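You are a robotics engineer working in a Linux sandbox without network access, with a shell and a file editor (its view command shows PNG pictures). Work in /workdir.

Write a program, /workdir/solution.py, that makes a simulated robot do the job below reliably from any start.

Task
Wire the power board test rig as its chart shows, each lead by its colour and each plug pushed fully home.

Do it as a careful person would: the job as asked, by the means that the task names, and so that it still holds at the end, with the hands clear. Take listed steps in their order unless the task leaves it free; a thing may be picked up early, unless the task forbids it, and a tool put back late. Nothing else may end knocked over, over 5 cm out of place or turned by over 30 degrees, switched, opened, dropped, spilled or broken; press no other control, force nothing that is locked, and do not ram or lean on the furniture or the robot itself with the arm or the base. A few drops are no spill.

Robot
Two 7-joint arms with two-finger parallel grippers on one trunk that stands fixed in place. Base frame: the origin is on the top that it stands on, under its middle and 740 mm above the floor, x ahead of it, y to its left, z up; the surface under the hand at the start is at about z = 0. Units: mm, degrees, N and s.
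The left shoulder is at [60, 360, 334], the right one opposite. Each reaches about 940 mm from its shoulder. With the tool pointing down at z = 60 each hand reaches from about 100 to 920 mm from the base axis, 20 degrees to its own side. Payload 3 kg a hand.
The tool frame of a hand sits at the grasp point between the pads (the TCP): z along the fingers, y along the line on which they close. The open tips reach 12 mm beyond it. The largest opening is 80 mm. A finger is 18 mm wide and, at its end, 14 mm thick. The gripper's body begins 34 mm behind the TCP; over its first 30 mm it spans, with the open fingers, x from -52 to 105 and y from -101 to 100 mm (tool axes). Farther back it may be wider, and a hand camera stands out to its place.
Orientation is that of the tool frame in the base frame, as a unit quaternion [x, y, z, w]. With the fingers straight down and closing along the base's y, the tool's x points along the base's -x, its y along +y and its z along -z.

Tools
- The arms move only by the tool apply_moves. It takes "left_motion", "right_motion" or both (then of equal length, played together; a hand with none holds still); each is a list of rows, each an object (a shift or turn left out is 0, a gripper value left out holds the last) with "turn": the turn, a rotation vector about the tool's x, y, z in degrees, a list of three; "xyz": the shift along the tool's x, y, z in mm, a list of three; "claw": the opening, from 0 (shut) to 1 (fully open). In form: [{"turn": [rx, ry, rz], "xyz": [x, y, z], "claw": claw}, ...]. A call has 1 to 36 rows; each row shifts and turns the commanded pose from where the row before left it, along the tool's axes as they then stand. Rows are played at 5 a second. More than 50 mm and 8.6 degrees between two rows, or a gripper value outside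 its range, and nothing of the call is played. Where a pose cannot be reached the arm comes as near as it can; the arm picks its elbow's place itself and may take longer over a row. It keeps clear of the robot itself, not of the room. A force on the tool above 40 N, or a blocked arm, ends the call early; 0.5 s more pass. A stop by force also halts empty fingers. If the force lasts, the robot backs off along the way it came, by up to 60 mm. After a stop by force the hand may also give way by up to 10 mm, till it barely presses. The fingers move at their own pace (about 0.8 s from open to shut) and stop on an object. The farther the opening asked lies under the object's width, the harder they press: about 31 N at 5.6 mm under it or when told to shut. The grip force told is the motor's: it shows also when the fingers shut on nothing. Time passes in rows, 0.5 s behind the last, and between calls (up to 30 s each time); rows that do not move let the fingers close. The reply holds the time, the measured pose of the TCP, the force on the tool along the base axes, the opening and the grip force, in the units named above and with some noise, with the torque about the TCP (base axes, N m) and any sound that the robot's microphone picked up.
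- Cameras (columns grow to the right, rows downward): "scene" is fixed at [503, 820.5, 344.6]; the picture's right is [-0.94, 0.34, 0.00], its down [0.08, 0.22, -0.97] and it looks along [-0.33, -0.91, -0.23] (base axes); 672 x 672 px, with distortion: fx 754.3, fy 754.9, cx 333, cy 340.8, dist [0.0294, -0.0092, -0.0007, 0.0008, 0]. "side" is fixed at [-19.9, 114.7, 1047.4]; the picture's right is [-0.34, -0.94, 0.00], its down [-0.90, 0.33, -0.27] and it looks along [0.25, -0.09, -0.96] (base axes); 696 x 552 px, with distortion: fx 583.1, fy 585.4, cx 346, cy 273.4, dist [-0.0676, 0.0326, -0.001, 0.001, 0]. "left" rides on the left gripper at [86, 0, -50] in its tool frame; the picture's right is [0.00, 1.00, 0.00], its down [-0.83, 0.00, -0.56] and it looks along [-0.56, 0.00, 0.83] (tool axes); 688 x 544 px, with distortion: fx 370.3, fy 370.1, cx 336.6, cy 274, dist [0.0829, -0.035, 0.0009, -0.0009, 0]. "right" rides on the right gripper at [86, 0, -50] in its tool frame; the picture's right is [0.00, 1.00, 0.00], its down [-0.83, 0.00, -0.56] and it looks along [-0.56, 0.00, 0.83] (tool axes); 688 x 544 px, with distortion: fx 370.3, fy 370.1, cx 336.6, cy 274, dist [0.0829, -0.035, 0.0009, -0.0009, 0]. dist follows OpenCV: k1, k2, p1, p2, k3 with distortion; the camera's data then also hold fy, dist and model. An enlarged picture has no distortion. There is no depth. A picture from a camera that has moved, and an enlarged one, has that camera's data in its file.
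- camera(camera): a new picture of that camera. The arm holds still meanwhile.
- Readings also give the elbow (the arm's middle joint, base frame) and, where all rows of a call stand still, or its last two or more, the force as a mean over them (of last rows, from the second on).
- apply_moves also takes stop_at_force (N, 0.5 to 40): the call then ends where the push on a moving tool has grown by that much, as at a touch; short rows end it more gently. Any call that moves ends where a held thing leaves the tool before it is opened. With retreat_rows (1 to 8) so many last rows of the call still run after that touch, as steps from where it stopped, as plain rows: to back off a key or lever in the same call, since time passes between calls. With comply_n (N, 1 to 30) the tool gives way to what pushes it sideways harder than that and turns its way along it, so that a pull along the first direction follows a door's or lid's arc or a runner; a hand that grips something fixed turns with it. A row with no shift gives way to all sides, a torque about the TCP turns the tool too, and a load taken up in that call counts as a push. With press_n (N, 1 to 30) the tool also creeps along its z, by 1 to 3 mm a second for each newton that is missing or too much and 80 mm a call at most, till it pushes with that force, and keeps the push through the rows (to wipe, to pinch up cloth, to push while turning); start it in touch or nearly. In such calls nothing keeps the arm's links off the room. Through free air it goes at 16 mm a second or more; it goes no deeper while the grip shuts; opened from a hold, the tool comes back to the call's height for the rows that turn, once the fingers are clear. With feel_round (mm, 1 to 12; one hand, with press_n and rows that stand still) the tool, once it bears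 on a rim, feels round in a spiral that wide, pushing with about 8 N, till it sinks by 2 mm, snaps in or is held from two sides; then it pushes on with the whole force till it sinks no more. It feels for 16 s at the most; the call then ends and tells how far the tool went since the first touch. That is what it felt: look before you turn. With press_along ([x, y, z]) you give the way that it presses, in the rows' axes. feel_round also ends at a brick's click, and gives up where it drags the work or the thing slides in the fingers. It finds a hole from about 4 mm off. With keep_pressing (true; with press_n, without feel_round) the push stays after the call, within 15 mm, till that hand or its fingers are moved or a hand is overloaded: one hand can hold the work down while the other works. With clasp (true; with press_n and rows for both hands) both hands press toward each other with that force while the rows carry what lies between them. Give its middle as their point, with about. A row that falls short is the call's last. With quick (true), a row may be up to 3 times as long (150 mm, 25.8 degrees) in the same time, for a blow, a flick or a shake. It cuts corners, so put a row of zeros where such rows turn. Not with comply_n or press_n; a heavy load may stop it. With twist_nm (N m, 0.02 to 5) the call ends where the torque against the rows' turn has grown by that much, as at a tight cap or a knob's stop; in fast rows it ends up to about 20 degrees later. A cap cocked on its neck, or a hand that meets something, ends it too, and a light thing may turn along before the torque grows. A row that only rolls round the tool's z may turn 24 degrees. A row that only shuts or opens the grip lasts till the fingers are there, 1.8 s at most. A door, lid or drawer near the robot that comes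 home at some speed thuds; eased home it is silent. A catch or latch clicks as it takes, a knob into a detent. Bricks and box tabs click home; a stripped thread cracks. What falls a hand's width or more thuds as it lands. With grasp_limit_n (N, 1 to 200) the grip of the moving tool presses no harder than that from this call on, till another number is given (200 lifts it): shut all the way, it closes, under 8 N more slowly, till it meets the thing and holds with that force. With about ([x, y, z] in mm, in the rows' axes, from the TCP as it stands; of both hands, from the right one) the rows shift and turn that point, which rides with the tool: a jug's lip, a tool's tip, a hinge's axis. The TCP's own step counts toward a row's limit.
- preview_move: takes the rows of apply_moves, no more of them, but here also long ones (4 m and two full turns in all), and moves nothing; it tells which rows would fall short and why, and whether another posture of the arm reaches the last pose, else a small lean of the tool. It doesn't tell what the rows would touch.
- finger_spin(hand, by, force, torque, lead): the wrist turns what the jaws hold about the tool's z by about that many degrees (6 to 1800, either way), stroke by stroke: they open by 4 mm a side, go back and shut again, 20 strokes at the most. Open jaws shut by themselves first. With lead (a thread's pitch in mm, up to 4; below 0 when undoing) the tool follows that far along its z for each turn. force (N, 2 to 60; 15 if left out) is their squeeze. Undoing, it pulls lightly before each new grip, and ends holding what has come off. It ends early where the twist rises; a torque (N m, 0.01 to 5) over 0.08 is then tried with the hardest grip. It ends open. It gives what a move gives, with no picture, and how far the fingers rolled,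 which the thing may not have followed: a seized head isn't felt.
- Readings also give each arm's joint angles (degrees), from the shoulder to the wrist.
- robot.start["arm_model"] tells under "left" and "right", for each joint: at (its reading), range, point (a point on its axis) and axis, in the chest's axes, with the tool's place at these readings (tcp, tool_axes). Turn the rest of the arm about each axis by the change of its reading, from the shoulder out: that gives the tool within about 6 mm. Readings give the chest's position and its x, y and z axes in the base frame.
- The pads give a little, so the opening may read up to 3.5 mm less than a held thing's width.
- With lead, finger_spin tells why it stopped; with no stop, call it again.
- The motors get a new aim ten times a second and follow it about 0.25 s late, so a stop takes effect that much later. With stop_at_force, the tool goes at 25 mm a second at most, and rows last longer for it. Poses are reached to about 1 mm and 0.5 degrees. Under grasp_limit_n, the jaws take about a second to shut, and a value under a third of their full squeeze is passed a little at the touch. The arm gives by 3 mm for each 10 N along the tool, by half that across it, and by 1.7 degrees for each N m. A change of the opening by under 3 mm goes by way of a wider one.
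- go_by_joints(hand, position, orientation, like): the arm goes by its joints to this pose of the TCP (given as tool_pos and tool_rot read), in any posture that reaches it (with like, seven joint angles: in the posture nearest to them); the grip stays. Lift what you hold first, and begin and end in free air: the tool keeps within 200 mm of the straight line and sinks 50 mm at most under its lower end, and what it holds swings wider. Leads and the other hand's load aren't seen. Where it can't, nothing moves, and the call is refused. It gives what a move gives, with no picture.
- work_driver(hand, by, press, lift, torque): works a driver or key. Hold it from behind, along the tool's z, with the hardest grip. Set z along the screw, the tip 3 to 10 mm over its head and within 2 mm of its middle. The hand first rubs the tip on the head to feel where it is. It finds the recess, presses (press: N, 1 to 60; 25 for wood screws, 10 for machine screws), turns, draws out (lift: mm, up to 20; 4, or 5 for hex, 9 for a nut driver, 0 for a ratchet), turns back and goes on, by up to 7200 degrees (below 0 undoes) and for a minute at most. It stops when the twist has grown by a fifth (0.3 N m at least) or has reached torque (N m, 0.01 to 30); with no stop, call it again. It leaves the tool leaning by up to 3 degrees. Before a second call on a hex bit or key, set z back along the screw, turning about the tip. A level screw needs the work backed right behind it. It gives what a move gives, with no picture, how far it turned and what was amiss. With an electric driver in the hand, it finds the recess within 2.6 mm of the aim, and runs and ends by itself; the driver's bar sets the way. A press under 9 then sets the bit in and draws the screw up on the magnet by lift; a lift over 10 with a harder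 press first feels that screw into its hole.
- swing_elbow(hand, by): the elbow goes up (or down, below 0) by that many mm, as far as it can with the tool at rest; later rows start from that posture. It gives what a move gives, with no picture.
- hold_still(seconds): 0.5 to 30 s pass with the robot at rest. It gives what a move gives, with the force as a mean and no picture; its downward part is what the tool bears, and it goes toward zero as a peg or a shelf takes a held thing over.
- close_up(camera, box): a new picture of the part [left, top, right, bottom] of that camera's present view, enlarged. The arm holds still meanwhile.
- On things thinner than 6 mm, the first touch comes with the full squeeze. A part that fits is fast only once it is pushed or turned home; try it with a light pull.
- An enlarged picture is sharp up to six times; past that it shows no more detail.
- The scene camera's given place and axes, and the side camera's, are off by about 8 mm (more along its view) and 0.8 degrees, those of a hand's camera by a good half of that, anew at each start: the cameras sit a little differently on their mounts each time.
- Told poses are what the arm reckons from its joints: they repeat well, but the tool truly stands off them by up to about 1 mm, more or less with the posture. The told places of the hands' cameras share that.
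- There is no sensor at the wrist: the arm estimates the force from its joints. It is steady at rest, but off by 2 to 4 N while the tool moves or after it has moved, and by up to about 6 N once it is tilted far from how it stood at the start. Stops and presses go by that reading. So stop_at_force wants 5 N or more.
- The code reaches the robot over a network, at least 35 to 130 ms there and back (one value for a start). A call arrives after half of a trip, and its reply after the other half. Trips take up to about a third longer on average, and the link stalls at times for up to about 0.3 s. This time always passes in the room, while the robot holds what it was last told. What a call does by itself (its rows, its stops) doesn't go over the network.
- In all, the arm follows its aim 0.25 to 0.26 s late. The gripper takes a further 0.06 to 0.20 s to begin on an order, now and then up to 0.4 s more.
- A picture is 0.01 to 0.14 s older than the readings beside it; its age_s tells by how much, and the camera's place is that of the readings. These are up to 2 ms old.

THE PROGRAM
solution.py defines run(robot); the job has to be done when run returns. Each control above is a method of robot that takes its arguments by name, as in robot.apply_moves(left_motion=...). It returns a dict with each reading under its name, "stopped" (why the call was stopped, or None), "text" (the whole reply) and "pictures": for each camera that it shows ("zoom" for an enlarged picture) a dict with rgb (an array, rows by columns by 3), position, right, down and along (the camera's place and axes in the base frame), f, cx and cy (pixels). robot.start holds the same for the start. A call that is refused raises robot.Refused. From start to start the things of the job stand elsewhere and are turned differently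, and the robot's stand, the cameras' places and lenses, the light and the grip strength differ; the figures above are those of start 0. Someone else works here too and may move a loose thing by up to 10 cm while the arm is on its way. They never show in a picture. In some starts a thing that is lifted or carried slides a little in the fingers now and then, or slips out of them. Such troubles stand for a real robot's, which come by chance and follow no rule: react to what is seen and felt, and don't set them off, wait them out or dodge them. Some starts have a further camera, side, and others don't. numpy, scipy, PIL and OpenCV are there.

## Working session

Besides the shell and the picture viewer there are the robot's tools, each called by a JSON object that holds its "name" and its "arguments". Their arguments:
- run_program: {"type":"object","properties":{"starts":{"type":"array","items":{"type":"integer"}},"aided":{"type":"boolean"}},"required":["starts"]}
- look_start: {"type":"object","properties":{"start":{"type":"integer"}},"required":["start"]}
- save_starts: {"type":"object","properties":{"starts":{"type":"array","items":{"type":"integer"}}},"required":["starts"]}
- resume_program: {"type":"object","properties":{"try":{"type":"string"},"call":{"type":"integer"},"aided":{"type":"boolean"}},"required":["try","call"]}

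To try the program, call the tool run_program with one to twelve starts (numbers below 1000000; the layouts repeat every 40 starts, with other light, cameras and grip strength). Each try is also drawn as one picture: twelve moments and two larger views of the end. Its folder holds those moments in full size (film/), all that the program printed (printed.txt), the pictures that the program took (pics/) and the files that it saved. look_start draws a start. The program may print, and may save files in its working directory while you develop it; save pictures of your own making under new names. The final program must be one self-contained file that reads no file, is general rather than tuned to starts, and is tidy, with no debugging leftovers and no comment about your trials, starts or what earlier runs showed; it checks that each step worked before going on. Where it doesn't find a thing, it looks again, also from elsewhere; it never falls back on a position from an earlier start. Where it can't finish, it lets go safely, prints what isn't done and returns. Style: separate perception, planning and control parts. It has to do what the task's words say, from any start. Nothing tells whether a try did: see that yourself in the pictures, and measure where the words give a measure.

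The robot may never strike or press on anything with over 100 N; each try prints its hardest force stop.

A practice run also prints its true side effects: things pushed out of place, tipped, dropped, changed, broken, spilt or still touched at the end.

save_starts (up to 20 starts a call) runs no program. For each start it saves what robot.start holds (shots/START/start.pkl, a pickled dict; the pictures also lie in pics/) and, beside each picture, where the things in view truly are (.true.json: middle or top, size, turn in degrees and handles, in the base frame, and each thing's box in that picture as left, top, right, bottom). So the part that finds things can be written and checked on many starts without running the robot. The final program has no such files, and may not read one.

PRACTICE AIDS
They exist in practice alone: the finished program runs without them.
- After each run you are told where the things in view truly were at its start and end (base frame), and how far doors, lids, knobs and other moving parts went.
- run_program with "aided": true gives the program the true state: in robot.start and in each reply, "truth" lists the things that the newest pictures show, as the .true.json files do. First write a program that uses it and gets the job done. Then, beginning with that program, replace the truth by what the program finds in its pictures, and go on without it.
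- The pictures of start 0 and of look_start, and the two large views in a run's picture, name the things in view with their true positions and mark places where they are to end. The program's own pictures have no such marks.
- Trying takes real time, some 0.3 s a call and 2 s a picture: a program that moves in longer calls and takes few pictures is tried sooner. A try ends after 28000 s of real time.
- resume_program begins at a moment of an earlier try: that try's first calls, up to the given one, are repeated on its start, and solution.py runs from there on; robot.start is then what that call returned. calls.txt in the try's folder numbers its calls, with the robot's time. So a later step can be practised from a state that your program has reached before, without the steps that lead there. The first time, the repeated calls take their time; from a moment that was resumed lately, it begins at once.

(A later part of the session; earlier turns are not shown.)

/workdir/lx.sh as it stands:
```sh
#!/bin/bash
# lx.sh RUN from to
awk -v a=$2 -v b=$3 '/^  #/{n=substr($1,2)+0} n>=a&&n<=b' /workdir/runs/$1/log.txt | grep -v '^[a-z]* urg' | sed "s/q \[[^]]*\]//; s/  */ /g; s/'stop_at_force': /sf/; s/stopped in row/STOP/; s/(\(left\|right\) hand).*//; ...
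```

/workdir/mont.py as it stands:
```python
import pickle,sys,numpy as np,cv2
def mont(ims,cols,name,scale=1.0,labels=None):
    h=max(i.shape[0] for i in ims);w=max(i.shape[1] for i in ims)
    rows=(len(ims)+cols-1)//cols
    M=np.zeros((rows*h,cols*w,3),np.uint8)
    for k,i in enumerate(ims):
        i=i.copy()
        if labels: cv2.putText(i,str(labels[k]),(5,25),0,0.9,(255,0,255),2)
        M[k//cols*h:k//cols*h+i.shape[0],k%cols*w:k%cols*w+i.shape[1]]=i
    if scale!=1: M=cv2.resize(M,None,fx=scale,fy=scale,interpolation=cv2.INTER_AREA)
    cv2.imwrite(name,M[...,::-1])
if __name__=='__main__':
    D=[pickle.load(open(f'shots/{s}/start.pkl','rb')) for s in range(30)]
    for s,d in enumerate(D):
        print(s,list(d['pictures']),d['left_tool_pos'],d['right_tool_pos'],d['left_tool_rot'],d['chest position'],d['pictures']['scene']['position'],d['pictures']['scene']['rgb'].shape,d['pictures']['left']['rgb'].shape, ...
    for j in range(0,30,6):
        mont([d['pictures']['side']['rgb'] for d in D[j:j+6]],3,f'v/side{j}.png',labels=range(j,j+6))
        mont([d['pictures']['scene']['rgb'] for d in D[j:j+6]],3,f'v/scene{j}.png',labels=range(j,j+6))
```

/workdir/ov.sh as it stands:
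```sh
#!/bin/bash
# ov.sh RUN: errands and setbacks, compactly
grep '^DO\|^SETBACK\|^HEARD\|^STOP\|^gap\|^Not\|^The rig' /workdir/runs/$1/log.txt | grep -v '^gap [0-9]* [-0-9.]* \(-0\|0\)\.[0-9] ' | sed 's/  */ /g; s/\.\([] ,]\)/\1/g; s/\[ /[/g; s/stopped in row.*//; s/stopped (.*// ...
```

View /workdir/v/a.png

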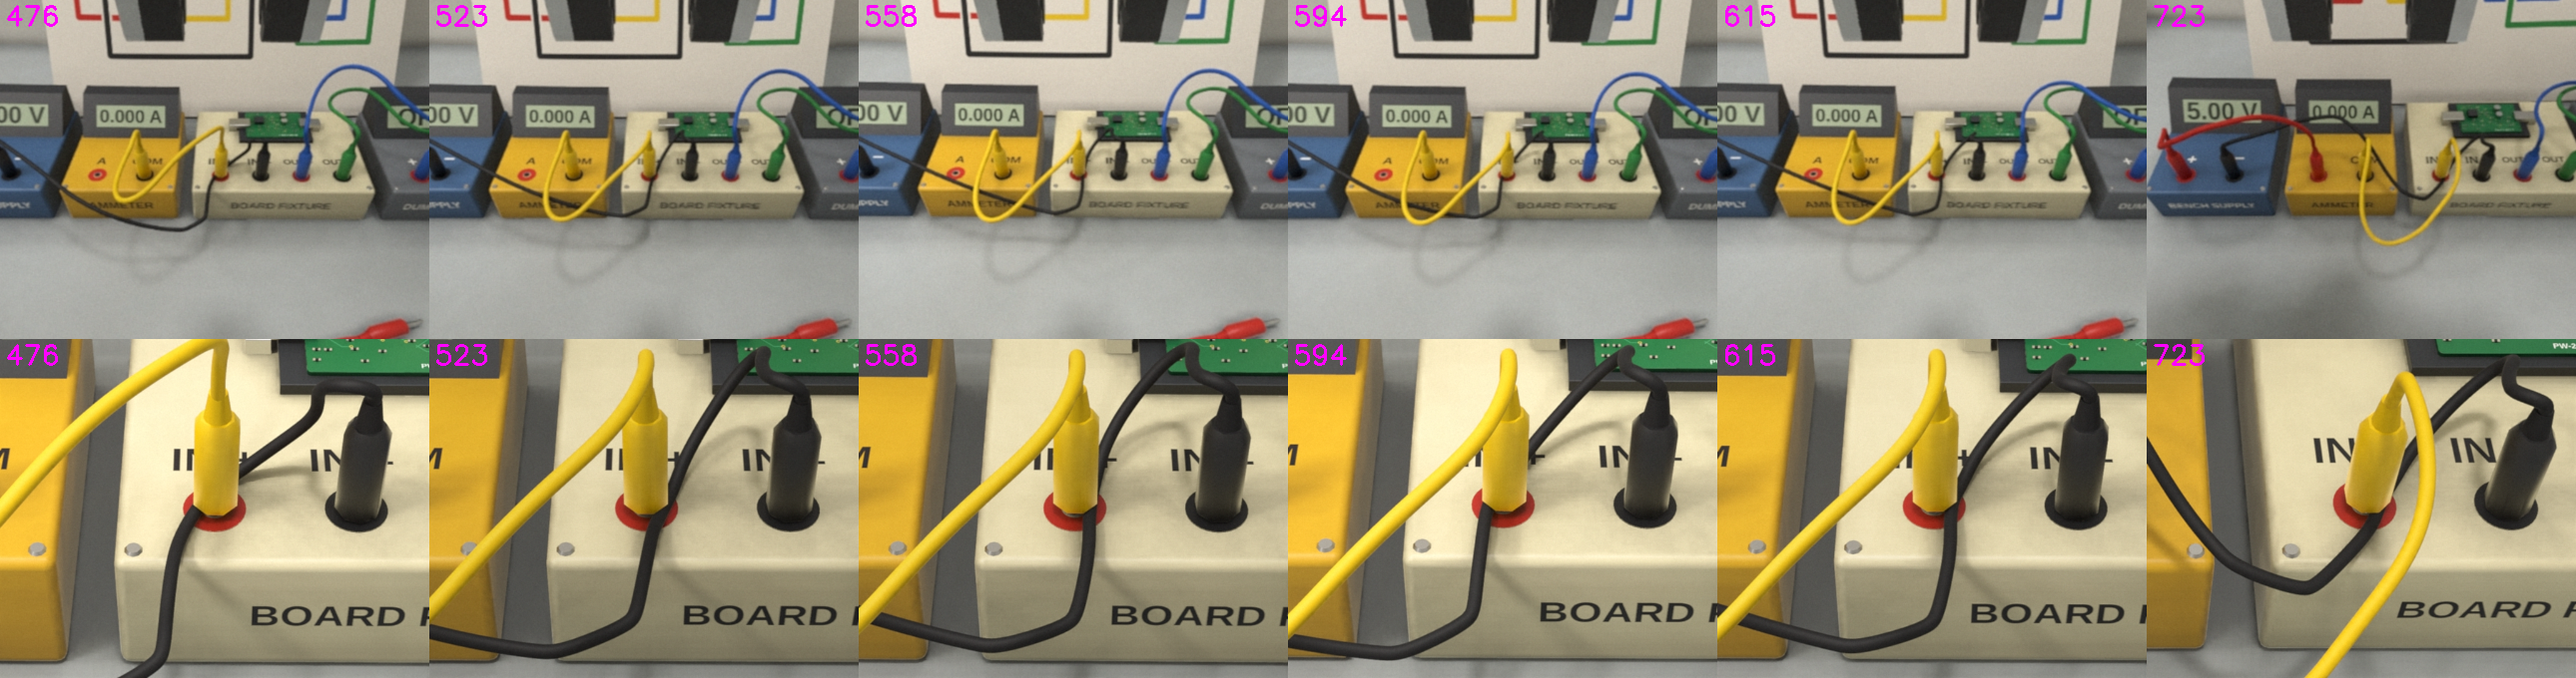

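```bash
cd /workdir; ./ov.sh 045_start44 130 | grep -v look_from
```

```text
43 black plug right 0.96 [225 200] s 1 at [217 179 13 -110 0] to [238 138 71 -180 -10]
84 black plug left 0.96 [244 -202] s 5 at [244 -180 13 90 0] to [238 -93 71 180 -10]
125 green plug left 0.85 [245 63] s 7 at [237 42 13 -110 0] to [238 -169 71 -180 -10]
  ! 143 plug_in>carry the left hand was 
159 yellow drag left 0.69 [106 -147] at [114 -99 12 270 0] to [217 -136 18 270 0]
185 yellow plug right 0.74 [152 128] s 3 at [160 107 13 -70 0] to [238 16 71 -180 -10]
227 yellow plug left 0.95 [230 -199] s 4 at [230 -176 13 90 0] to [238 -55 71 180 -10]
268 green drag left 0.41 [208 -232] at [215 5 12 25 0] to [242 53 18 25 0]
292 green drag right 0.73 [288 100] at [215 38 12 30 0] to [154 89 18 30 0]
317 green plug right 0.43 [234 140] s 7 at [214 133 15 -160 -10] to [240 -169 72 -180 -20]
360 blue drag left 0.80 [172 -5] at [179 -80 12 90 0] to [193 -159 18 90 0]
381 blue drag left 0.80 [188 -85] at [194 -158 12 90 0] to [189 -187 18 90 0]
422 red drag right 0.25 [46 109] at [50 97 14 65 15] to [186 146 20 65 15]
449 red drag left 0.41 [81 -150] at [86 -137 12 70 0] to [161 -165 18 70 0]
472 red plug left 0.51 [159 -174] s 2 at [163 -151 13 80 0] to [238 60 71 180 -10]
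515 red plug right 0.95 [190 206] s 0 at [190 184 13 -90 0] to [238 182 71 -180 -10]
576 green unplug left -0.10 [308 -169] s 7 at [308 -169 70 180 -6] to [209 -90 43 180 6]
HEARD 581 pop
STOP 588 
gap 626 -169.0 None 1.00 []
HEARD 633 thud
633 green drag right 0.77 [246 103] at [257 99 14 340 -15] to [184 -27 20 340 -15]
  ! 642 drag>find_hold the green lead is not where it was seen
652 green drag right 0.84 [192 197] at [178 202 12 -20 0] to [192 123 18 -20 0]
675 green drag right 0.85 [156 154] at [204 154 12 190 0] to [209 124 18 190 0]
716 green plug left -0.04 [197 108] s 7 at [179 118 15 150 -10] to [240 -169 72 180 -20]
  ! 729 plug_in>pick_up>take_hold the fingers came down on something
STOP 731 
STOP 732 
STOP 733 
  ! 733 choose>look_over_table>park>travel_to>travel the left hand was 
gap 751 15.0 2.0 0.98 []
gap 765 -169.0 None 1.00 []
809 green plug right -0.53 [195 109] s 7 at [177 119 15 150 -10] to [240 -169 72 180 -20]
  ! 820 plug_in>pick_up>take_hold the fingers came down on something
829 green drag right 0.83 [146 130] at [225 126 12 180 0] to [230 97 18 180 0]
850 green rake right 0.95 [189 104] at [207 113 13 180 0] to [178 113 13 180 0]
  ! 862 rake the right hand was 
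871 green drag right 0.85 [176 105] at [221 168 12 180 0] to [216 197 18 180 0]
912 green drag right 0.79 [184 68] at [211 200 12 180 0] to [239 210 18 180 0]
934 green rake right 0.76 [200 82] at [239 91 13 180 0] to [210 91 13 180 0]
956 green drag right 0.80 [190 161] at [183 173 12 -60 0] to [198 147 18 -60 0]
978 green drag right 0.77 [168 89] at [182 91 12 -170 0] to [176 121 18 -170 0]
999 green drag right 0.61 [164 119] at [178 119 12 180 0] to [173 89 18 180 0]
1020 green drag left 0.50 [156 88] at [224 92 12 10 0] to [201 73 18 10 0]
1045 green drag left 0.51 [132 66] at [146 66 12 360 0] to [175 56 18 360 0]
1086 green plug right 0.30 [185 141] s 7 at [185 162 15 90 -10] to [240 -169 72 -180 -20]
  ! 1104 plug_in>carry the right hand fell short of its aim
1117 green drag right 0.46 [185 142] at [185 156 12 -90 0] to [170 131 18 -90 0]
1155 green plug right 0.06 [174 118] s 7 at [170 138 15 100 -10] to [240 -169 72 -180 -20]
1220 green drag left -0.05 [195 40] at [197 26 12 315 0] to [178 -82 18 315 0]
1247 green plug left 0.80 [162 -76] s 9 at [175 -92 15 -50 -10] to [240 -285 72 180 -20]
1310 blue drag left -0.89 [194 -450] at [179 -251 14 55 15] to [204 -108 20 55 15]
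1335 blue drag left 0.57 [262 2] at [229 -55 12 25 0] to [174 -55 18 25 0]
1359 blue drag left 0.43 [164 -290] at [134 -201 14 85 15] to [189 -105 20 85 15]
Not done: the blue plug of socket 7 from the left is not in; the blue plug of socket 9 from the left is not in.
```

```bash
cd /workdir; ./ov.sh 045_start42 130 | grep -v look_from
```

```text
43 black plug right 0.62 [234 230] s 1 at [234 208 13 -90 0] to [238 189 71 -180 -10]
84 black plug left 0.96 [251 -155] s 5 at [251 -132 13 90 0] to [238 -42 71 180 -10]
125 green drag left 0.53 [199 -318] at [205 -208 12 250 0] to [230 -65 18 250 0]
154 green plug right 0.70 [212 147] s 7 at [216 125 13 -80 0] to [237 -118 71 -180 -10]
197 green rake left 0.91 [220 -170] at [238 -156 13 180 0] to [197 -156 13 180 0]
220 green plug left 0.92 [181 -171] s 9 at [185 -149 13 80 0] to [237 -233 71 180 -10]
263 yellow drag left 0.77 [81 -170] at [89 -121 12 270 0] to [169 -121 18 270 0]
289 yellow plug right 0.70 [151 152] s 3 at [147 130 13 -100 0] to [238 67 71 -180 -10]
  ! 317 plug_in>find_hole the pin did not find the hole
326 blue drag left 0.47 [77 102] at [136 62 14 175 -15] to [246 62 20 175 -15]
STOP 339 
349 red drag left 0.51 [119 -89] at [113 -79 14 -60 15] to [224 14 20 -60 15]
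375 red drag left 0.87 [233 5] at [204 40 12 140 0] to [209 10 18 140 0]
397 blue plug right 0.94 [176 71] s 6 at [199 67 13 -10 0] to [238 -80 71 -180 -10]
  ! 408 plug_in>pick_up>take_hold the fingers came down on something
419 yellow plug right 0.43 [235 95] s 3 at [243 74 13 -70 0] to [238 67 71 -180 -10]
  ! 427 plug_in>pick_up the yellow plug is not where it was seen
437 blue plug left 0.74 [187 -155] s 8 at [201 -138 13 50 0] to [237 -189 71 180 -10]
487 blue drag left 0.71 [111 -128] at [118 -140 12 300 0] to [158 -71 18 300 0]
513 blue plug right 0.58 [159 -60] s 6 at [159 -82 13 -90 0] to [238 -80 71 -180 -10]
556 yellow rake left 0.50 [280 87] at [267 50 13 180 0] to [231 50 13 180 0]
580 yellow drag right 0.79 [279 87] at [231 82 12 60 0] to [201 82 18 60 0]
606 yellow drag left 0.71 [283 95] at [245 54 12 140 0] to [193 35 18 140 0]
647 yellow drag right 0.20 [328 67] at [206 80 12 30 0] to [145 131 18 30 0]
700 yellow drag right 0.68 [282 70] at [129 128 12 60 0] to [101 138 18 60 0]
726 yellow drag right 0.57 [279 78] at [215 141 12 140 0] to [160 141 18 140 0]
STOP 741 
756 yellow drag right 0.42 [279 76] at [105 138 12 60 0] to [77 148 18 60 0]
STOP 769 
799 yellow drag right 0.35 [117 104] at [166 162 12 0 0] to [251 92 18 0 0]
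843 yellow drag right 0.31 [278 -44] at [210 120 12 320 0] to [135 147 18 320 0]
886 yellow drag right 0.27 [119 107] at [172 140 12 150 0] to [234 89 18 150 0]
928 red drag left 0.97 [246 -23] at [210 5 12 150 0] to [225 31 18 150 0]
949 red drag right 0.33 [-4 190] at [41 159 12 295 0] to [186 159 18 295 0]
976 red drag right 0.84 [273 14] at [189 2 12 330 0] to [203 81 18 330 0]
1000 red drag right 0.60 [179 259] at [131 160 12 270 0] to [216 89 18 270 0]
1022 red plug right 0.71 [200 192] s 0 at [196 170 13 -100 0] to [238 233 71 -180 -10]
1063 red plug right 0.97 [244 31] s 2 at [236 52 13 110 0] to [238 111 71 180 -10]
1127 yellow plug right 0.07 [144 90] s 3 at [144 112 13 90 0] to [238 67 71 -180 -10]
1190 yellow unplug right -0.35 [308 67] s 3 at [308 67 70 180 -6] to [209 135 43 180 6]
HEARD 1195 pop
gap 1216 188.0 None 0.11 []
HEARD 1217 thud
gap 1230 67.0 None 0.99 []
1278 yellow drag right -0.05 [63 103] at [56 98 15 220 -30] to [192 147 21 220 -30]
1300 yellow drag right 0.82 [239 121] at [236 135 12 -80 0] to [181 135 18 -80 0]
1323 yellow plug right 0.75 [150 171] s 3 at [146 149 13 -100 0] to [238 67 71 -180 -10]
1382 yellow unplug left -0.60 [308 67] s 3 at [308 67 70 180 -6] to [209 -135 43 180 6]
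HEARD 1387 pop
gap 1418 67.0 None 0.99 []
1447 yellow drag left 0.79 [221 -58] at [171 -51 12 300 0] to [156 -77 18 300 0]
  ! 1457 drag>find_hold the yellow lead is not where it was seen
1469 yellow drag left 0.76 [220 -61] at [195 1 12 40 0] to [218 21 18 40 0]
STOP 1481 
Not done: the yellow plug of socket 4 from the left is not in; the yellow plug of socket 5 from the left is not in.
```

```bash
cd /workdir; cat src/a_base.py src/i_plans.py
```

```text
"""Wires the power board test rig as its chart shows.

Lengths are in mm and angles in degrees; places are in the robot's base frame.
Parts: geometry, perception, planning, control, and the job itself.
"""
from collections import Counter
from dataclasses import dataclass, replace
from functools import reduce
from itertools import groupby, product

import cv2
import numpy as np
from scipy import ndimage
from scipy.optimize import least_squares, minimize
from scipy.spatial.transform import Rotation

# ======================================================================================
# Geometry
# ======================================================================================

X_AXIS, Y_AXIS, UP = np.eye(3)
HANDS = {"left": 1.0, "right": -1.0}            # the side (sign of y) of each arm

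# The hand camera in the tool frame; its axes are the columns right, down, along.
CAMERA_AT = np.array([86.0, 0.0, -50.0])
CAMERA_AXES = np.array([[0.0, -0.8265, -0.563], [1.0, 0.0, 0.0], [0.0, -0.563, 0.8265]])

# Sizes of the work.
SOCKET_COUNT = 10
PANEL_Z = 42.3                                  # height of the instruments' socket panels
WALL_TO_SOCKET = 19.5                           # from an instrument's front to its sockets
RING_RADIUS = 8.5                               # the coloured ring round a socket
PLUG_RADIUS, BARREL_LENGTH = 5.5, 30.0          # a plug's coloured barrel
PIN_RADIUS, PIN_LENGTH = 2.0, 16.0
CABLE_RADIUS = 2.2
ARCH_TOP = 190.0                                # how high the cable of a plugged lead may stand
BARREL_WIDTHS, CABLE_WIDTHS = (8.5, 12.8), (0.7, 8.0)       # what the opening reads on them


def other_hand(name):
    return "left" if name == "right" else "right"


def unit(v):
    v = np.asarray(v, float)
    return v / np.maximum(np.linalg.norm(v, axis=-1, keepdims=True), 1e-12)


def axes_from(z, x):
    """A frame with the given z axis and with its x axis as near to x as can be."""
    z = unit(z)
    x = unit(x - z * np.dot(x, z))
    return np.column_stack([x, np.cross(z, x), z])


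def compass(degrees):
    angle = np.radians(degrees)
    return np.stack([np.cos(angle), np.sin(angle), 0 * angle], -1)


def bearing(vector):
    return np.degrees(np.arctan2(vector[..., 1], vector[..., 0]))


def wrapped(degrees):
    return (degrees + 180) % 360 - 180


# ---- Plugging in ---------------------------------------------------------------------
# The hand takes a lying plug from above, with its camera over the cable. It sets the pin against the
# front of an instrument and rolls the plug upright between the loosened pads; then it pushes it home.

GRASP_BACK = 22.5                               # from the barrel's front to the middle of the pads
WALL_HEADING, WALL_LEAN = 180.0, -10.0          # the tool's attitude at the instrument's front
LAST_SLANT = 2.0                                # how far from upright the front can bring a plug
LIFT = 50.0 * UP
SLIP_OUT = np.array([-45, 0, 10, 0, -20])       # the change of key that frees the fingers from a plug just laid down
GRASP_LEANS = (0, 10, -10)
GOOD_PLAN = 0.45                                # the merit of a plan that wants for nothing


@dataclass
class Tether:
    """Where a plug's cable runs to, how far from there the hand may take the plug, and how the cable curls."""
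    anchor: np.ndarray
    reach: float = np.inf
    curl: float = 0.0
    goal: np.ndarray = None                     # the plug's own socket, once the anchor is the lead's other one

    def allows(self, route):
        distances = np.linalg.norm(np.array(route)[..., :3] - self.anchor, axis=-1)
        return distances.max(0) <= np.maximum(self.reach, distances[0] + 5)

    def winding(self, route):
        """How far the cable, which leaves on the camera's side, is wound round the fingers at each step."""
        steps = np.array([route[0], *trace(route)])
        winding = np.unwrap(bearing(self.anchor - steps[..., :3]), period=360, axis=0) - steps[..., 3]
        return np.abs(winding - winding[0] + self.curl)


@dataclass
class Plan:
    hand: str
    posture: np.ndarray                         # at the first key of the approach
    approach: list
    onward: list                                # the keys that follow the grasp
    merit: float

    @property
    def grasp(self):
        return self.approach[-1]


def grasp_key(point, heading, lean, depth):
    """The key at which the ends of the pads lie round a point and reach by depth under it."""
    slope = np.radians(lean)
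    back = (12 * np.cos(slope) + 9 * np.abs(np.sin(slope)) - depth) / np.cos(slope)
    return key_at(point + (back * np.sin(slope))[..., None] * compass(heading)
                  + (back * np.cos(slope))[..., None] * UP, heading, lean)


def plug_grasp(plug, lean):
    point = plug.point(GRASP_BACK)
    return grasp_key(point, bearing(-plug.direction), lean, np.minimum(point[..., 2] - 1.2, 9.0))


def approach_keys(room, grasp):
    """A lookout on the roomier side, the key above the grasp, a lookout on the way down, and the grasp."""
    sides = shifted(hover(grasp), 80 * compass(grasp[3] + np.array([90, -90])))
    roomier = np.argmax(room.tool_safety(sides).clip(max=2) - np.linalg.norm(sides[:, :2] - (300, 0), axis=1) / 1000)
    return [sides[roomier], hover(grasp), shifted(grasp, 85 * UP), grasp]


def arrivals_for(room, arm, route):
    """Postures from which an arm can play a route, the safest first; with their safety and where they end."""
    arrivals, _ = safe_postures(room, arm, route[0])
    safety, ends = rehearse(room, arm, arrivals, route)
    order = np.argsort(-np.minimum(safety, 0.8), kind="stable")[:np.sum(safety > SAFE)]
    return arrivals[order], np.minimum(safety[order], 0.8), ends[order]


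def hinge_of(held):
    """The point that a held plug (given in the tool frame) turns about, and its pin's reach from there.

    It is the hindmost point of the barrel that the pads touch.
    """
    back = min(BARREL_LENGTH - 3, (held.front[0] - 9) / held.direction[0])
    return held.point(back), back + PIN_LENGTH


def pivot_keys(held, wall, heading, count):
    """Keys that bring a held plug upright with its pin on a wall (a point of it), and the plug as then held.

    The pin has to meet the wall pointing a little downward.
    """
    hinge, reach = hinge_of(held)
    dip = np.degrees(np.arcsin(held.direction[2]))
    leans = np.linspace(WALL_LEAN + min(dip, 0), WALL_LEAN, count)
    slants = np.radians(np.linspace(90 + leans[0] - dip, LAST_SLANT, count))
    keys = []
    for lean, slant, height in zip(leans, slants, np.linspace(22, 33, count)):
        axes = attitude(key_at(wall, heading, lean))
        direction = np.array([np.sin(slant), 0, -np.cos(slant)])
        tip = np.array([wall[0] - PIN_RADIUS, wall[1], height])
        keys.append(key_at(tip - (reach - PIN_RADIUS) * direction - axes @ hinge, heading, lean))
    return keys, Plug(hinge + (reach - PIN_LENGTH) * direction @ axes, direction @ axes)


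def seated_key(held, socket, heading):
    """The tool's key with the held plug upright and home in the socket."""
    key = key_at(socket, heading, np.degrees(np.arctan2(held.direction[0], held.direction[2])))
    return shifted(key, -attitude(key) @ held.front)


def socket_route(start, seated):
    """From the end of the pivot to just over the socket, clear of the plugs in the row."""
    over = shifted(seated, (PIN_LENGTH + 8) * UP)
    raised = np.array([start[0] - 6, start[1], over[2], *start[3:]])
    if abs(over[1] - start[1]) < 15:
        return [raised, over]
    return [shifted(raised, -35 * X_AXIS), shifted(over, -60 * X_AXIS), over]


def detour_route(start, seated):
    """The same when a cable lies across the hand's back: out from under it, and down to the socket from above."""
    raised, high = socket_route(start, seated)[0], shifted(seated, 60 * UP)
    ducked = shifted(start, -50 * X_AXIS)
    return [raised, shifted(start, -6 * X_AXIS), ducked, shifted(ducked, (high[2] - ducked[2]) * UP), high]


def standing_grasp(socket, heading):
    return key_at(socket + 28 * UP, heading, -6)


def revisit_keys(socket):
    """Down in front of a plug that stands in its socket, and on till it is between the fingers."""
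    grasp = standing_grasp(socket, WALL_HEADING)
    before = shifted(grasp, -30 * X_AXIS)
    return [hover(before), before, grasp]


def carry_routes(start, end, count):
    """Routes from start to end: straight ones first, then random ones that swing wide and turn either way."""
    random = np.random.default_rng(1)
    wide = (np.arange(count) >= count // 6)[:, None]
    turn_by = wrapped(end[3] - start[3])
    ends = np.tile(end, (count, 1))
    ends[:, 3] = start[3] + turn_by - 360 * np.sign(turn_by) * (np.arange(count) % 2)
    route = [np.tile(start, (count, 1))]
    for share in (0.3, 0.7):
        key = start + (ends - start) * np.clip(share + wide * random.uniform(-0.6, 0.6, (count, 5)), 0, 1)
        key[:, :3] += wide * random.uniform((-40, -30, 0), (70, 30, 50), (count, 3))
        key[:, 0] = np.minimum(key[:, 0], end[0] - 25)
        route.append(key)
    return [*route, ends]


def brushing(room, route):
    """How far the hand sweeps along the row of sockets where cables stand up from it; they would catch it."""
    steps = np.array([route[0], *trace(route)])
    axes = attitude(steps.reshape(-1, 5)).reshape(*steps.shape[:-1], 3, 3)
    x, y, _ = np.moveaxis(steps[..., :3, None] + axes @ HAND_CORNERS.T, -2, 0)
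    among = (x > room.row_x - 25) & np.any([np.abs(y - socket[1]) < 40 for socket in room.plugged], 0)
    return (np.abs(np.diff(y, axis=0)) * among[1:]).sum(0).max(-1)


def best_carry(room, arm, postures, start, onward, tether, count=150, least=SAFE):
    """The best route from start to the first of the onward keys, from which the rest of them can be played too.

    Gives the index of the posture that it begins with, the route and its merit; or None.
    """
    route = carry_routes(start, onward[0], count)
    length = np.linalg.norm(np.diff(np.array(route)[..., :3], axis=0), axis=-1).sum(0)
    winding = tether.winding(route)
    merit = -length / 2000 - np.maximum(winding.max(0) - 140, 0) / 200 - brushing(room, route) / 250
    chosen = np.flatnonzero(tether.allows(route) & (winding[-1] < 190))
    if not len(chosen):
        return None
    index = np.arange(len(chosen)) % len(postures)
    route = [key[chosen] for key in route]
    safety, _ = rehearse(room, arm, postures[index], route + [route[-1] + key - onward[0] for key in onward[1:]])
    merit = np.where(safety > least, np.minimum(safety, 0.8) + merit[chosen] - (safety < SAFE), -np.inf)
    best = np.argmax(merit)
    return (index[best], [key[best] for key in route], merit[best]) if safety[best] > least else None


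def plugging_keys(held, socket):
    """The keys from above the wall to the socket and out again, in outline."""
    pivot, upright = pivot_keys(held, socket - WALL_TO_SOCKET * X_AXIS, WALL_HEADING, 3)
    seated = seated_key(upright, socket, WALL_HEADING)
    before = shifted(pivot[0], -14 * X_AXIS)
    return [shifted(before, 35 * UP), before, *pivot, *socket_route(pivot[-1], seated), seated, hover(seated)]


def plan_plugging(room, plug, socket, tether, arms):
    """The best plan to take a lying plug to a socket by way of the wall, or None."""
    plans = []
    for lean in GRASP_LEANS:
        grasp = plug_grasp(plug, lean)
        if room.tool_safety(grasp) < SAFE:
            continue
        approach, lifted = approach_keys(room, grasp), shifted(grasp, LIFT)
        onward = plugging_keys(plug.in_frame(grasp[:3], attitude(grasp)), socket)
        for arm in arms:
            arrivals, safety, ends = arrivals_for(room, arm, [*approach, lifted])
            carry = len(ends) and best_carry(room, arm, ends[safety > safety[0] - 0.2][:7], lifted, onward, tether)
            if carry:
                index, route, merit = carry
                plans.append(Plan(arm.name, arrivals[index], approach, route, merit + safety[index] - 0.8))
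        if any(plan.merit > GOOD_PLAN for plan in plans):
            break
    return max(plans, key=lambda plan: plan.merit, default=None)


def exit_routes(pulled, down):
    """The routes from above a socket to above the table: straight out, over the cables in front, and under them."""
    before, out = shifted(pulled, -35 * X_AXIS), shifted(pulled, -80 * X_AXIS)
    above = key_at(down[:3] + (-25, 0, 45), *pulled[3:])
    ducked = [shifted(key, (55 - key[2]) * UP) for key in (before, out, above)]
    return [[out, above], [before, hover(before), hover(above), above], [before, *ducked]]


def toppling_keys(touch):
    """From where the pin of a held, slanting plug touches the table, the keys that roll it flat towards the robot."""
    slants = np.radians(np.linspace(12, 68, 5))
    arc = touch[2] / np.cos(slants[0]) * np.column_stack([-np.sin(slants), 0 * slants, np.cos(slants)])
    return shifted(touch, arc - arc[0])


def plan_unplugging(room, socket, other_socket, arms):
    """A plan to pull out a plug and lay it down far from its lead's other socket, which stretches the lead; or None."""
    approach = revisit_keys(socket)
    pulled = shifted(approach[-1], 40 * UP)
    places = sorted(np.linspace(-270, 270, 13), key=lambda y: -abs(y - other_socket[1]))
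    for slip, y, arm in product((SLIP_OUT, 0.3 * SLIP_OUT), places, arms):
        down = key_at([room.front_x - 80, y, 43], WALL_HEADING, 6)
        flat = toppling_keys(down)[-1]
        route = [*approach, pulled, *exit_routes(pulled, down)[0], down, flat, flat + slip, hover(flat + slip)]
        arrivals = arrivals_for(room, arm, route)[0]
        if len(arrivals):
            return Plan(arm.name, arrivals[0], approach, [pulled, down], 0.0)
    return None
```

```bash
cd /workdir; cat sv2.py; grep -h '^CHECKPOINT' runs/045_start44/log.txt | awk '{printf "%s ", $2}'; echo; grep -h '^CHECKPOINT' runs/045_start42/log.txt | awk '{printf "%s ", $2}'; echo; ls runs/045_start44/*.png runs/045_start44/film | head -20; ./lx.sh 045_start44 125 152
```

```text
"sv2.py RUN:CP ... : top views only"
from sv import *
from mont import mont
ims=[];names=[]
for a in sys.argv[1:]:
    d,n=a.split(':'); n=max(c for c in checkpoints(d) if c<=int(n)); ch,s=chooser(d,n); ims.append(topview(s)); names.append(f'{d} {n}')
    print(d,n,{c:[(p.front[:2].round().tolist(),int(bearing(p.direction))) for p in P] for c,P in ch.loose.items()})
mont(ims,2,'v/a.png',labels=names)
36 77 118 151 175 220 261 284 308 353 374 395 439 464 508 549 626 644 667 689 730 782 822 843 864 885 927 949 970 992 1013 1036 1061 1106 1131 1192 1237 1283 1327 1351 
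36 77 118 142 189 212 256 279 319 342 365 389 410 429 480 503 549 573 596 620 693 716 744 772 814 858 901 942 967 991 1014 1056 1098 1163 1251 1293 1315 1357 1440 1459 
runs/045_start44/film.png

runs/045_start44/film:
00_0s.png
01_49s.png
02_134s.png
03_222s.png
04_455s.png
05_707s.png
06_988s.png
07_1222s.png
08_1680s.png
09_2073s.png
10_2692s.png
11_2969s.png
 #125 go_by l 0 [490.3, 330.7, 540.1] F [-0.3, 0.8, 1.0] w 20.0
DO 125 green plug left m 0.85/0.67 plug [245. 63.] s 7 at [ 237. 42. 13. -110. 0.] to [ 238. -169. 71. -180. -10.]
 #126 l 1 [490.1, 330.2, 539.8] F [-0.4, 1.0, 1.5] w 17.0
 #127 go_by l 0 [415.9, 86.2, 432.3] F [0.0, 1.9, 0.6] w 17.0
 #128 go_by l 0 [312.3, 14.6, 224.9] F [-0.9, 0.7, 0.4] w 17.0
 #129 hold_ r 0 [490.3, -330.2, 539.9] F [0.6, -0.4, 1.4] w 20.0
 #130 camera left
 #131 l 3 [237.4, 41.3, 225.4] F [-0.8, 1.3, 1.4] w 17.0
 #132 l 9 {sf18.0} [237.2, 42.0, 97.6] F [0.2, 1.8, 1.7] w 17.0
 #133 hold_ r 0 [490.3, -330.2, 539.9] F [0.5, 0.4, 0.6] w 20.0
 #134 camera left
fit [242.3 63.5 5.5] [27.4 96.2 0. ] 0.50 
 #135 l 10 {sf14} [236.2, 41.9, 31.1] F [0.8, 0.0, 1.1] w 17.0
 #136 l 6 {sf14} [235.9, 41.7, 13.4] F [0.6, 1.5, 2.4] w 17.0
 #137 l 2 {'grasp_limit_n': 200.0} [235.9, 41.7, 13.5] F [0.0, 1.4, 2.4] w 10.8
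 #138 l 5 {sf18.0} [236.4, 41.8, 63.9] F [0.1, 0.1, 0.2] w 10.8
 #139 l 9 {sf18.0} [212.3, 15.5, 80.6] F [-0.2, 0.3, 0.8] w 10.8
 #140 l 12 {sf18.0} [215.6, -70.8, 74.4] F [5.7, 8.6, 0.6] w 10.8 STOP 11 
 #141 l 6 {sf18.0} [210.9, 12.3, 82.2] F [0.1, 0.4, -0.9] w 10.8
 #142 l 9 {sf18.0} [236.1, 42.5, 63.8] F [1.0, -0.2, 0.6] w 10.8
 #143 l 12 {sf6} [236.4, 42.4, 17.8] F [-0.6, 0.6, 1.3] w 10.8
SETBACK 143 plug_in>carry the left hand was STOP 11 
 #144 l 1 [236.6, 42.4, 17.0] F [-0.6, 0.1, 1.8] w 19.8
 #145 l 27 {sf9.0} [235.7, 44.5, 190.7] F [2.0, 2.4, -3.8] w 20.2 STOP 16 
 #146 l 14 {sf9.0} [236.6, 44.1, 27.5] F [0.0, 1.3, 2.0] w 19.8
 #147 l 5 {sf9.0} [187.3, 44.0, 27.1] F [-0.2, 0.3, 1.4] w 19.8
 #148 l 27 {sf9.0} [187.8, 45.5, 155.3] F [5.1, 1.9, -5.1] w 20.9 STOP 12 
 #149 l 3 {sf9.0} [187.0, 43.8, 126.6] F [0.3, 0.4, 2.4] w 19.8
 #150 l 6 {sf9.0} [257.0, 44.5, 127.2] F [-1.0, 1.1, 0.2] w 19.8
 #151 l 18 {sf9.0} [256.9, 44.4, 339.3] F [-0.7, 1.2, 0.7] w 19.8
CHECKPOINT 151 [1, 5] t 304.8 cpu 15
 #152 go_by l 0 [243.4, -74.0, 340.1] F [-0.3, 1.2, 1.1] w 19.8
```

```bash
cd /workdir; python3 sv2.py 045_start44:118 045_start44:151 045_start44:308 045_start44:353 045_start44:549 045_start44:626
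```

```text
045_start44 118 {'red': [([46.0, 107.0], 100), ([91.0, -209.0], -80)], 'yellow': [([159.0, 171.0], 80), ([106.0, -149.0], -100)], 'green': [([245.0, 63.0], 70), ([201.0, -252.0], -100)], 'blue': [([174.0, -4.0], 90), ([194.0, -328.0], -90)]}
045_start44 151 {'red': [([46.0, 107.0], 100), ([91.0, -209.0], -80)], 'yellow': [([159.0, 172.0], 80), ([106.0, -147.0], -100)], 'green': [([246.0, 64.0], 59), ([208.0, -232.0], -69)], 'blue': [([174.0, -4.0], 90), ([194.0, -328.0], -90)]}
045_start44 308 {'red': [([47.0, 106.0], 100), ([93.0, -210.0], -80)], 'green': [([234.0, 140.0], 20), ([194.0, -123.0], -69)], 'blue': [([172.0, -5.0], 90), ([195.0, -329.0], -90)]}
045_start44 353 {'red': [([46.0, 107.0], 100), ([91.0, -207.0], -80)], 'green': [([232.0, -170.0], 100)], 'blue': [([172.0, -5.0], 90), ([194.0, -329.0], -90)]}
045_start44 549 {'green': [([232.0, -170.0], 100)], 'blue': [([182.0, -111.0], 90), ([195.0, -439.0], -90)]}
045_start44 626 {'green': [([284.0, 187.0], 80), ([246.0, 103.0], 160)], 'blue': [([171.0, -126.0], 90), ([194.0, -449.0], -80)]}
```

View /workdir/v/a.png

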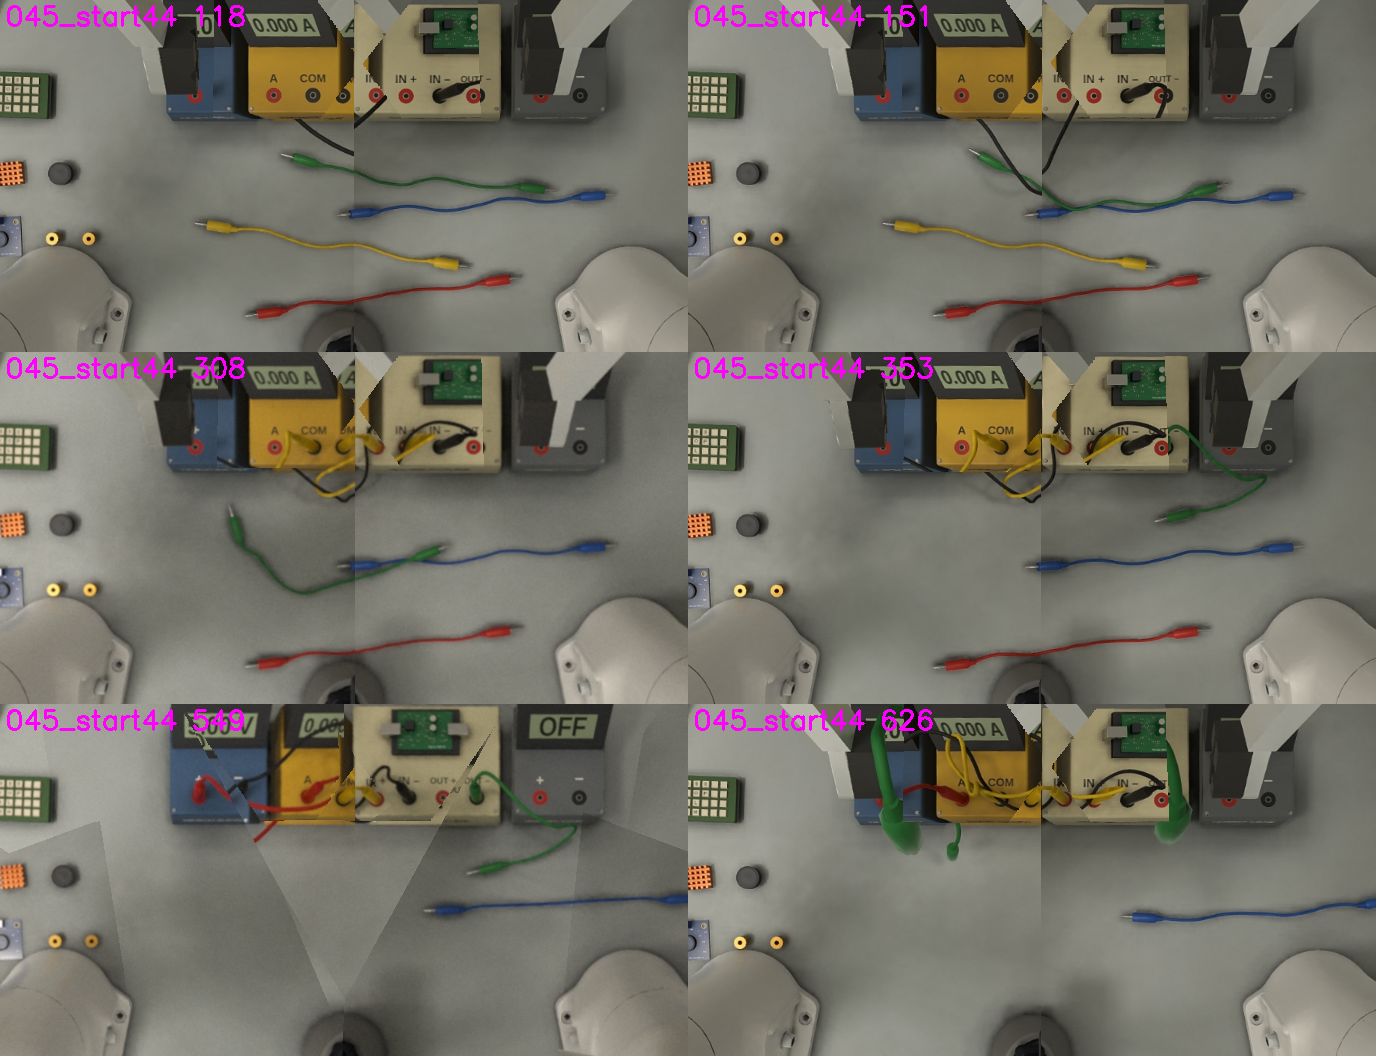

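```bash
cd /workdir; for s in $(seq 0 29); do f=$(ls -d runs/*_start$s runs/*_start$((s+40)) 2>/dev/null | while read d; do grep -l '^DO.* plug ' $d/log.txt 2>/dev/null; done | tail -1); [ -n "$f" ] && echo -n "$s: $(grep '^DO.* plug [lr]' $f | head -1 | sed 's/.* to \[ *//' | awk '{print $1+70}')  "; done; echo; cat src/j_shifts.py
```

```text
0: 360  1: 356  2: 308  3: 358  4: 308  5: 309  6: 358  7: 358  8: 359  9: 356  10: 358  11: 358  12: 358  13: 360  14: 360  15: 358  16: 360  17: 357  18: 359  19: 308  20: 358  21: 358  22: 357  23: 358  24: 358  25: 358  26: 357  27: 357  28: 308  29: 357  


# ---- Bringing a plug out into the open -----------------------------------------------
# A plug that lies too near an instrument, a plugged socket or the robot is first moved: the hand
# drags it by its cable, or rakes it away from the instruments with shut fingers.

@dataclass
class Stroke:
    """A way to move a plug, with a choice of level shifts for the hand and the merit of each."""
    kind: str                                   # "drag" or "rake"
    hold: Rod
    grasp: np.ndarray
    shifts: np.ndarray
    merits: np.ndarray


def drag_shifts(shift):
    return [20 * UP, shift + 20 * UP, shift + 6 * UP]


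def stroke_keys(kind, grasp, shift):
    return [shifted(grasp, step) for step in (drag_shifts(shift) if kind == "drag" else [shift])]


def towed(plug, leash, path):
    """Where a plug comes to lie when a point of its cable, leash mm away, is led along a path."""
    place, direction = plug.point(BARREL_LENGTH / 2), plug.direction
    for point in path:
        offset = (place - point) * (1, 1, 0)
        pulled = np.maximum(np.linalg.norm(offset, axis=-1, keepdims=True) - leash, 0)
        place, direction = place - pulled * unit(offset), unit(direction + pulled / 15 * unit(offset))
    return Plug(place + BARREL_LENGTH / 2 * direction, direction)


def cramp(arm, points):
    """How cramped an arm is at points near its own base: 0 is not at all, from 1 on it cannot work there."""
    return np.clip((310 - np.linalg.norm((points - arm.points[0])[..., :2], axis=-1)) / 45, 0, 1.5)


def finishing_trouble(room, plug, tether):
    """How hard it will be to take a lead's second plug to its socket: 0 is not at all, from 1 on it can't be done.

    The hand has to turn as the cable unwinds. The arm on the first plug's side can turn far, the other only a little.
    """
    if tether.goal is None:
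        return 0.0
    side, towards = np.sign((tether.anchor - tether.goal)[1]), bearing(tether.anchor - plug.front)
    turn = 180 - side * (towards - wrapped(towards - bearing(-plug.direction)))
    return np.min([cramp(arm, plug.point(GRASP_BACK)) + cramp(arm, tether.goal - 70 * X_AXIS)
                   + np.maximum(turn - (220 if HANDS[name] == side else 40), 0) / 50
                   for name, arm in room.arms.items()], 0)


def comfort(room, plug, tether):
    """How surely plugs that lie about so can be plugged in: 1 at best, 0 or less where they can't."""
    errors = np.array([(0, 0, 0, 0, 0), (8, 15, 0, 15, 0), (8, -15, 0, -15, 0),
                       (-12, 15, 0, -15, 0), (-12, -15, 0, 15, 0)])
    roomy = np.clip(room.tool_safety(plug_grasp(plug, 0.0)[..., None, :] + errors) / 0.8, 0, 1).mean(-1)
    remote = 1.5 * np.maximum(160 - plug.front[..., 0], 0) + np.maximum(np.abs(plug.front[..., 1]) - 280, 0)
    return roomy - remote / 200 - 0.5 * finishing_trouble(room, plug, tether)


def outlook(room, survey, colour, plug, tether):
    """How well it would be for plugs to lie so."""
    hindrance = survey.hindrance(colour, plug.point(GRASP_BACK), bearing(plug.direction))
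    return comfort(room, plug, tether) - 0.3 * hindrance.clip(max=1) + (150 - np.abs(plug.front[..., 1])) / 2500


def rod_grasp(rod, heading, lean):
    return grasp_key(rod.middle, heading, lean, min(rod.middle[2], 10.0))


def moved_by(plug, hold, shifts):
    """Where a plug comes to lie when a hold of its lead is moved by each of some shifts."""
    leash = np.linalg.norm(hold.middle - plug.point(BARREL_LENGTH / 2))
    if leash < 45:
        return Plug(plug.front + shifts, np.broadcast_to(plug.direction, shifts.shape))
    return towed(plug, leash, [hold.middle + share * shifts for share in np.linspace(0, 1, 7)])


def drags(room, survey, colour, plug, holds, tether):
    """The ways to drag a plug by one of some holds."""
    shifts = (np.array([30, 55, 80, 110, 145])[:, None, None] * compass(np.arange(0, 360, 20))).reshape(-1, 3)
    side, skew, lean = (values.ravel() for values in np.meshgrid((0, 180), (0, -35, 35), (0.0, 15, -15, -30, -45)))
    for hold in holds:
        ends, moved = hold.middle + shifts, moved_by(plug, hold, shifts)
        merits = (outlook(room, survey, colour, moved, tether) - survey.hindrance(colour, hold.middle, hold.heading)
                  - (np.linalg.norm(hold.middle - plug.point(BARREL_LENGTH / 2)) + np.linalg.norm(shifts, axis=1)) / 700)
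        allowed = ((ends[:, 0] < room.front_x - 35) & (ends[:, 1] < max(hold.middle[1], room.left_y))
                   & tether.allows(np.broadcast_arrays(plug.front, moved.front)))
        best = np.argsort(-merits)
        best = best[allowed[best]][:12]
        grasps = rod_grasp(hold, hold.heading + side + skew, lean)
        safety = np.where((skew == 0) | (hold.middle[0] < room.front_x - 60), room.tool_safety(grasps), 0)
        awkward = 0.3 * np.maximum(0.8 - safety, 0) + np.abs(lean) / 300 + np.abs(skew) / 200
        for k in np.flatnonzero(safety > SAFE) if len(best) else []:
            yield Stroke("drag", hold, grasps[k], shifts[best], merits[best] - awkward[k])


def rake_key(room, rod, lean):
    """The key at which shut fingers come down between a rod and the instruments, or on it if the gap is too small."""
    behind = rod.middle[0] + rod.radius + 12 + 15 * abs(compass(rod.heading)[0])
    return grasp_key(np.array([min(behind, room.front_x - 11.5), rod.middle[1], 1.2]), 180.0, lean, 0.0)


def rakes(room, survey, colour, plug, holds, tether):
    """The ways to rake a plug out by one of the holds that lie along the instruments. What they meet is swept along.

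    The cable slides round the fingers, so that is only for a plug that lies hard by the instruments.
    """
    shifts = -np.arange(15.0, 125, 10)[:, None] * X_AXIS
    at_stake = 0.4 + 0.5 * max(comfort(room, plug, tether), 0)
    for hold in holds:
        by_cable = hold.radius < PLUG_RADIUS
        gap = room.front_x - min(plug.front[0], hold.middle[0])
        if abs(compass(hold.heading)[0]) > 0.8 or gap > (55 if by_cable else 120):
            continue
        moved = moved_by(plug if by_cable else Plug(plug.front, np.sign(plug.direction[1]) * Y_AXIS), hold, shifts)
        swept = np.maximum.accumulate(survey.hindrance(colour, hold.middle + shifts, np.full(len(shifts), 90)))
        merits = comfort(room, moved, tether) - at_stake * swept.clip(max=1) + shifts[:, 0] / 400 - 0.25 * by_cable
        for lean in (0.0, 10.0, 20.0):
            grasp = rake_key(room, hold, lean)
            slack = (hold.middle[0] + hold.radius + 9 - grasp[0]) * X_AXIS
            if room.tool_safety(grasp) > SAFE:
                yield Stroke("rake", hold, grasp, shifts + slack,
                             merits - 0.3 * survey.hindrance(colour, grasp[:3], 180.0) - lean / 300)


def plan_stroke(room, stroke, arms):
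    """The best plan for a stroke, or None."""
    approach, plans = approach_keys(room, stroke.grasp), []
    for arm in arms:
        arrivals, safety, ends = arrivals_for(room, arm, approach)
        if len(arrivals):
            start, shift = np.indices((min(len(arrivals), 4), len(stroke.shifts))).reshape(2, -1)
            onward = stroke_keys(stroke.kind, stroke.grasp, stroke.shifts[shift])
            safety = np.minimum(safety[start], rehearse(room, arm, ends[start], [stroke.grasp, *onward, hover(onward[-1])])[0])
            merits = np.where(safety > SAFE, stroke.merits[shift] + 0.3 * (safety - 0.8), -np.inf)
            best = np.argmax(merits)
            if safety[best] > SAFE:
                onward = stroke_keys(stroke.kind, stroke.grasp, stroke.shifts[shift[best]])
                plans.append(Plan(arm.name, arrivals[start[best]], approach, onward, merits[best]))
    return max(plans, key=lambda plan: plan.merit, default=None)
```

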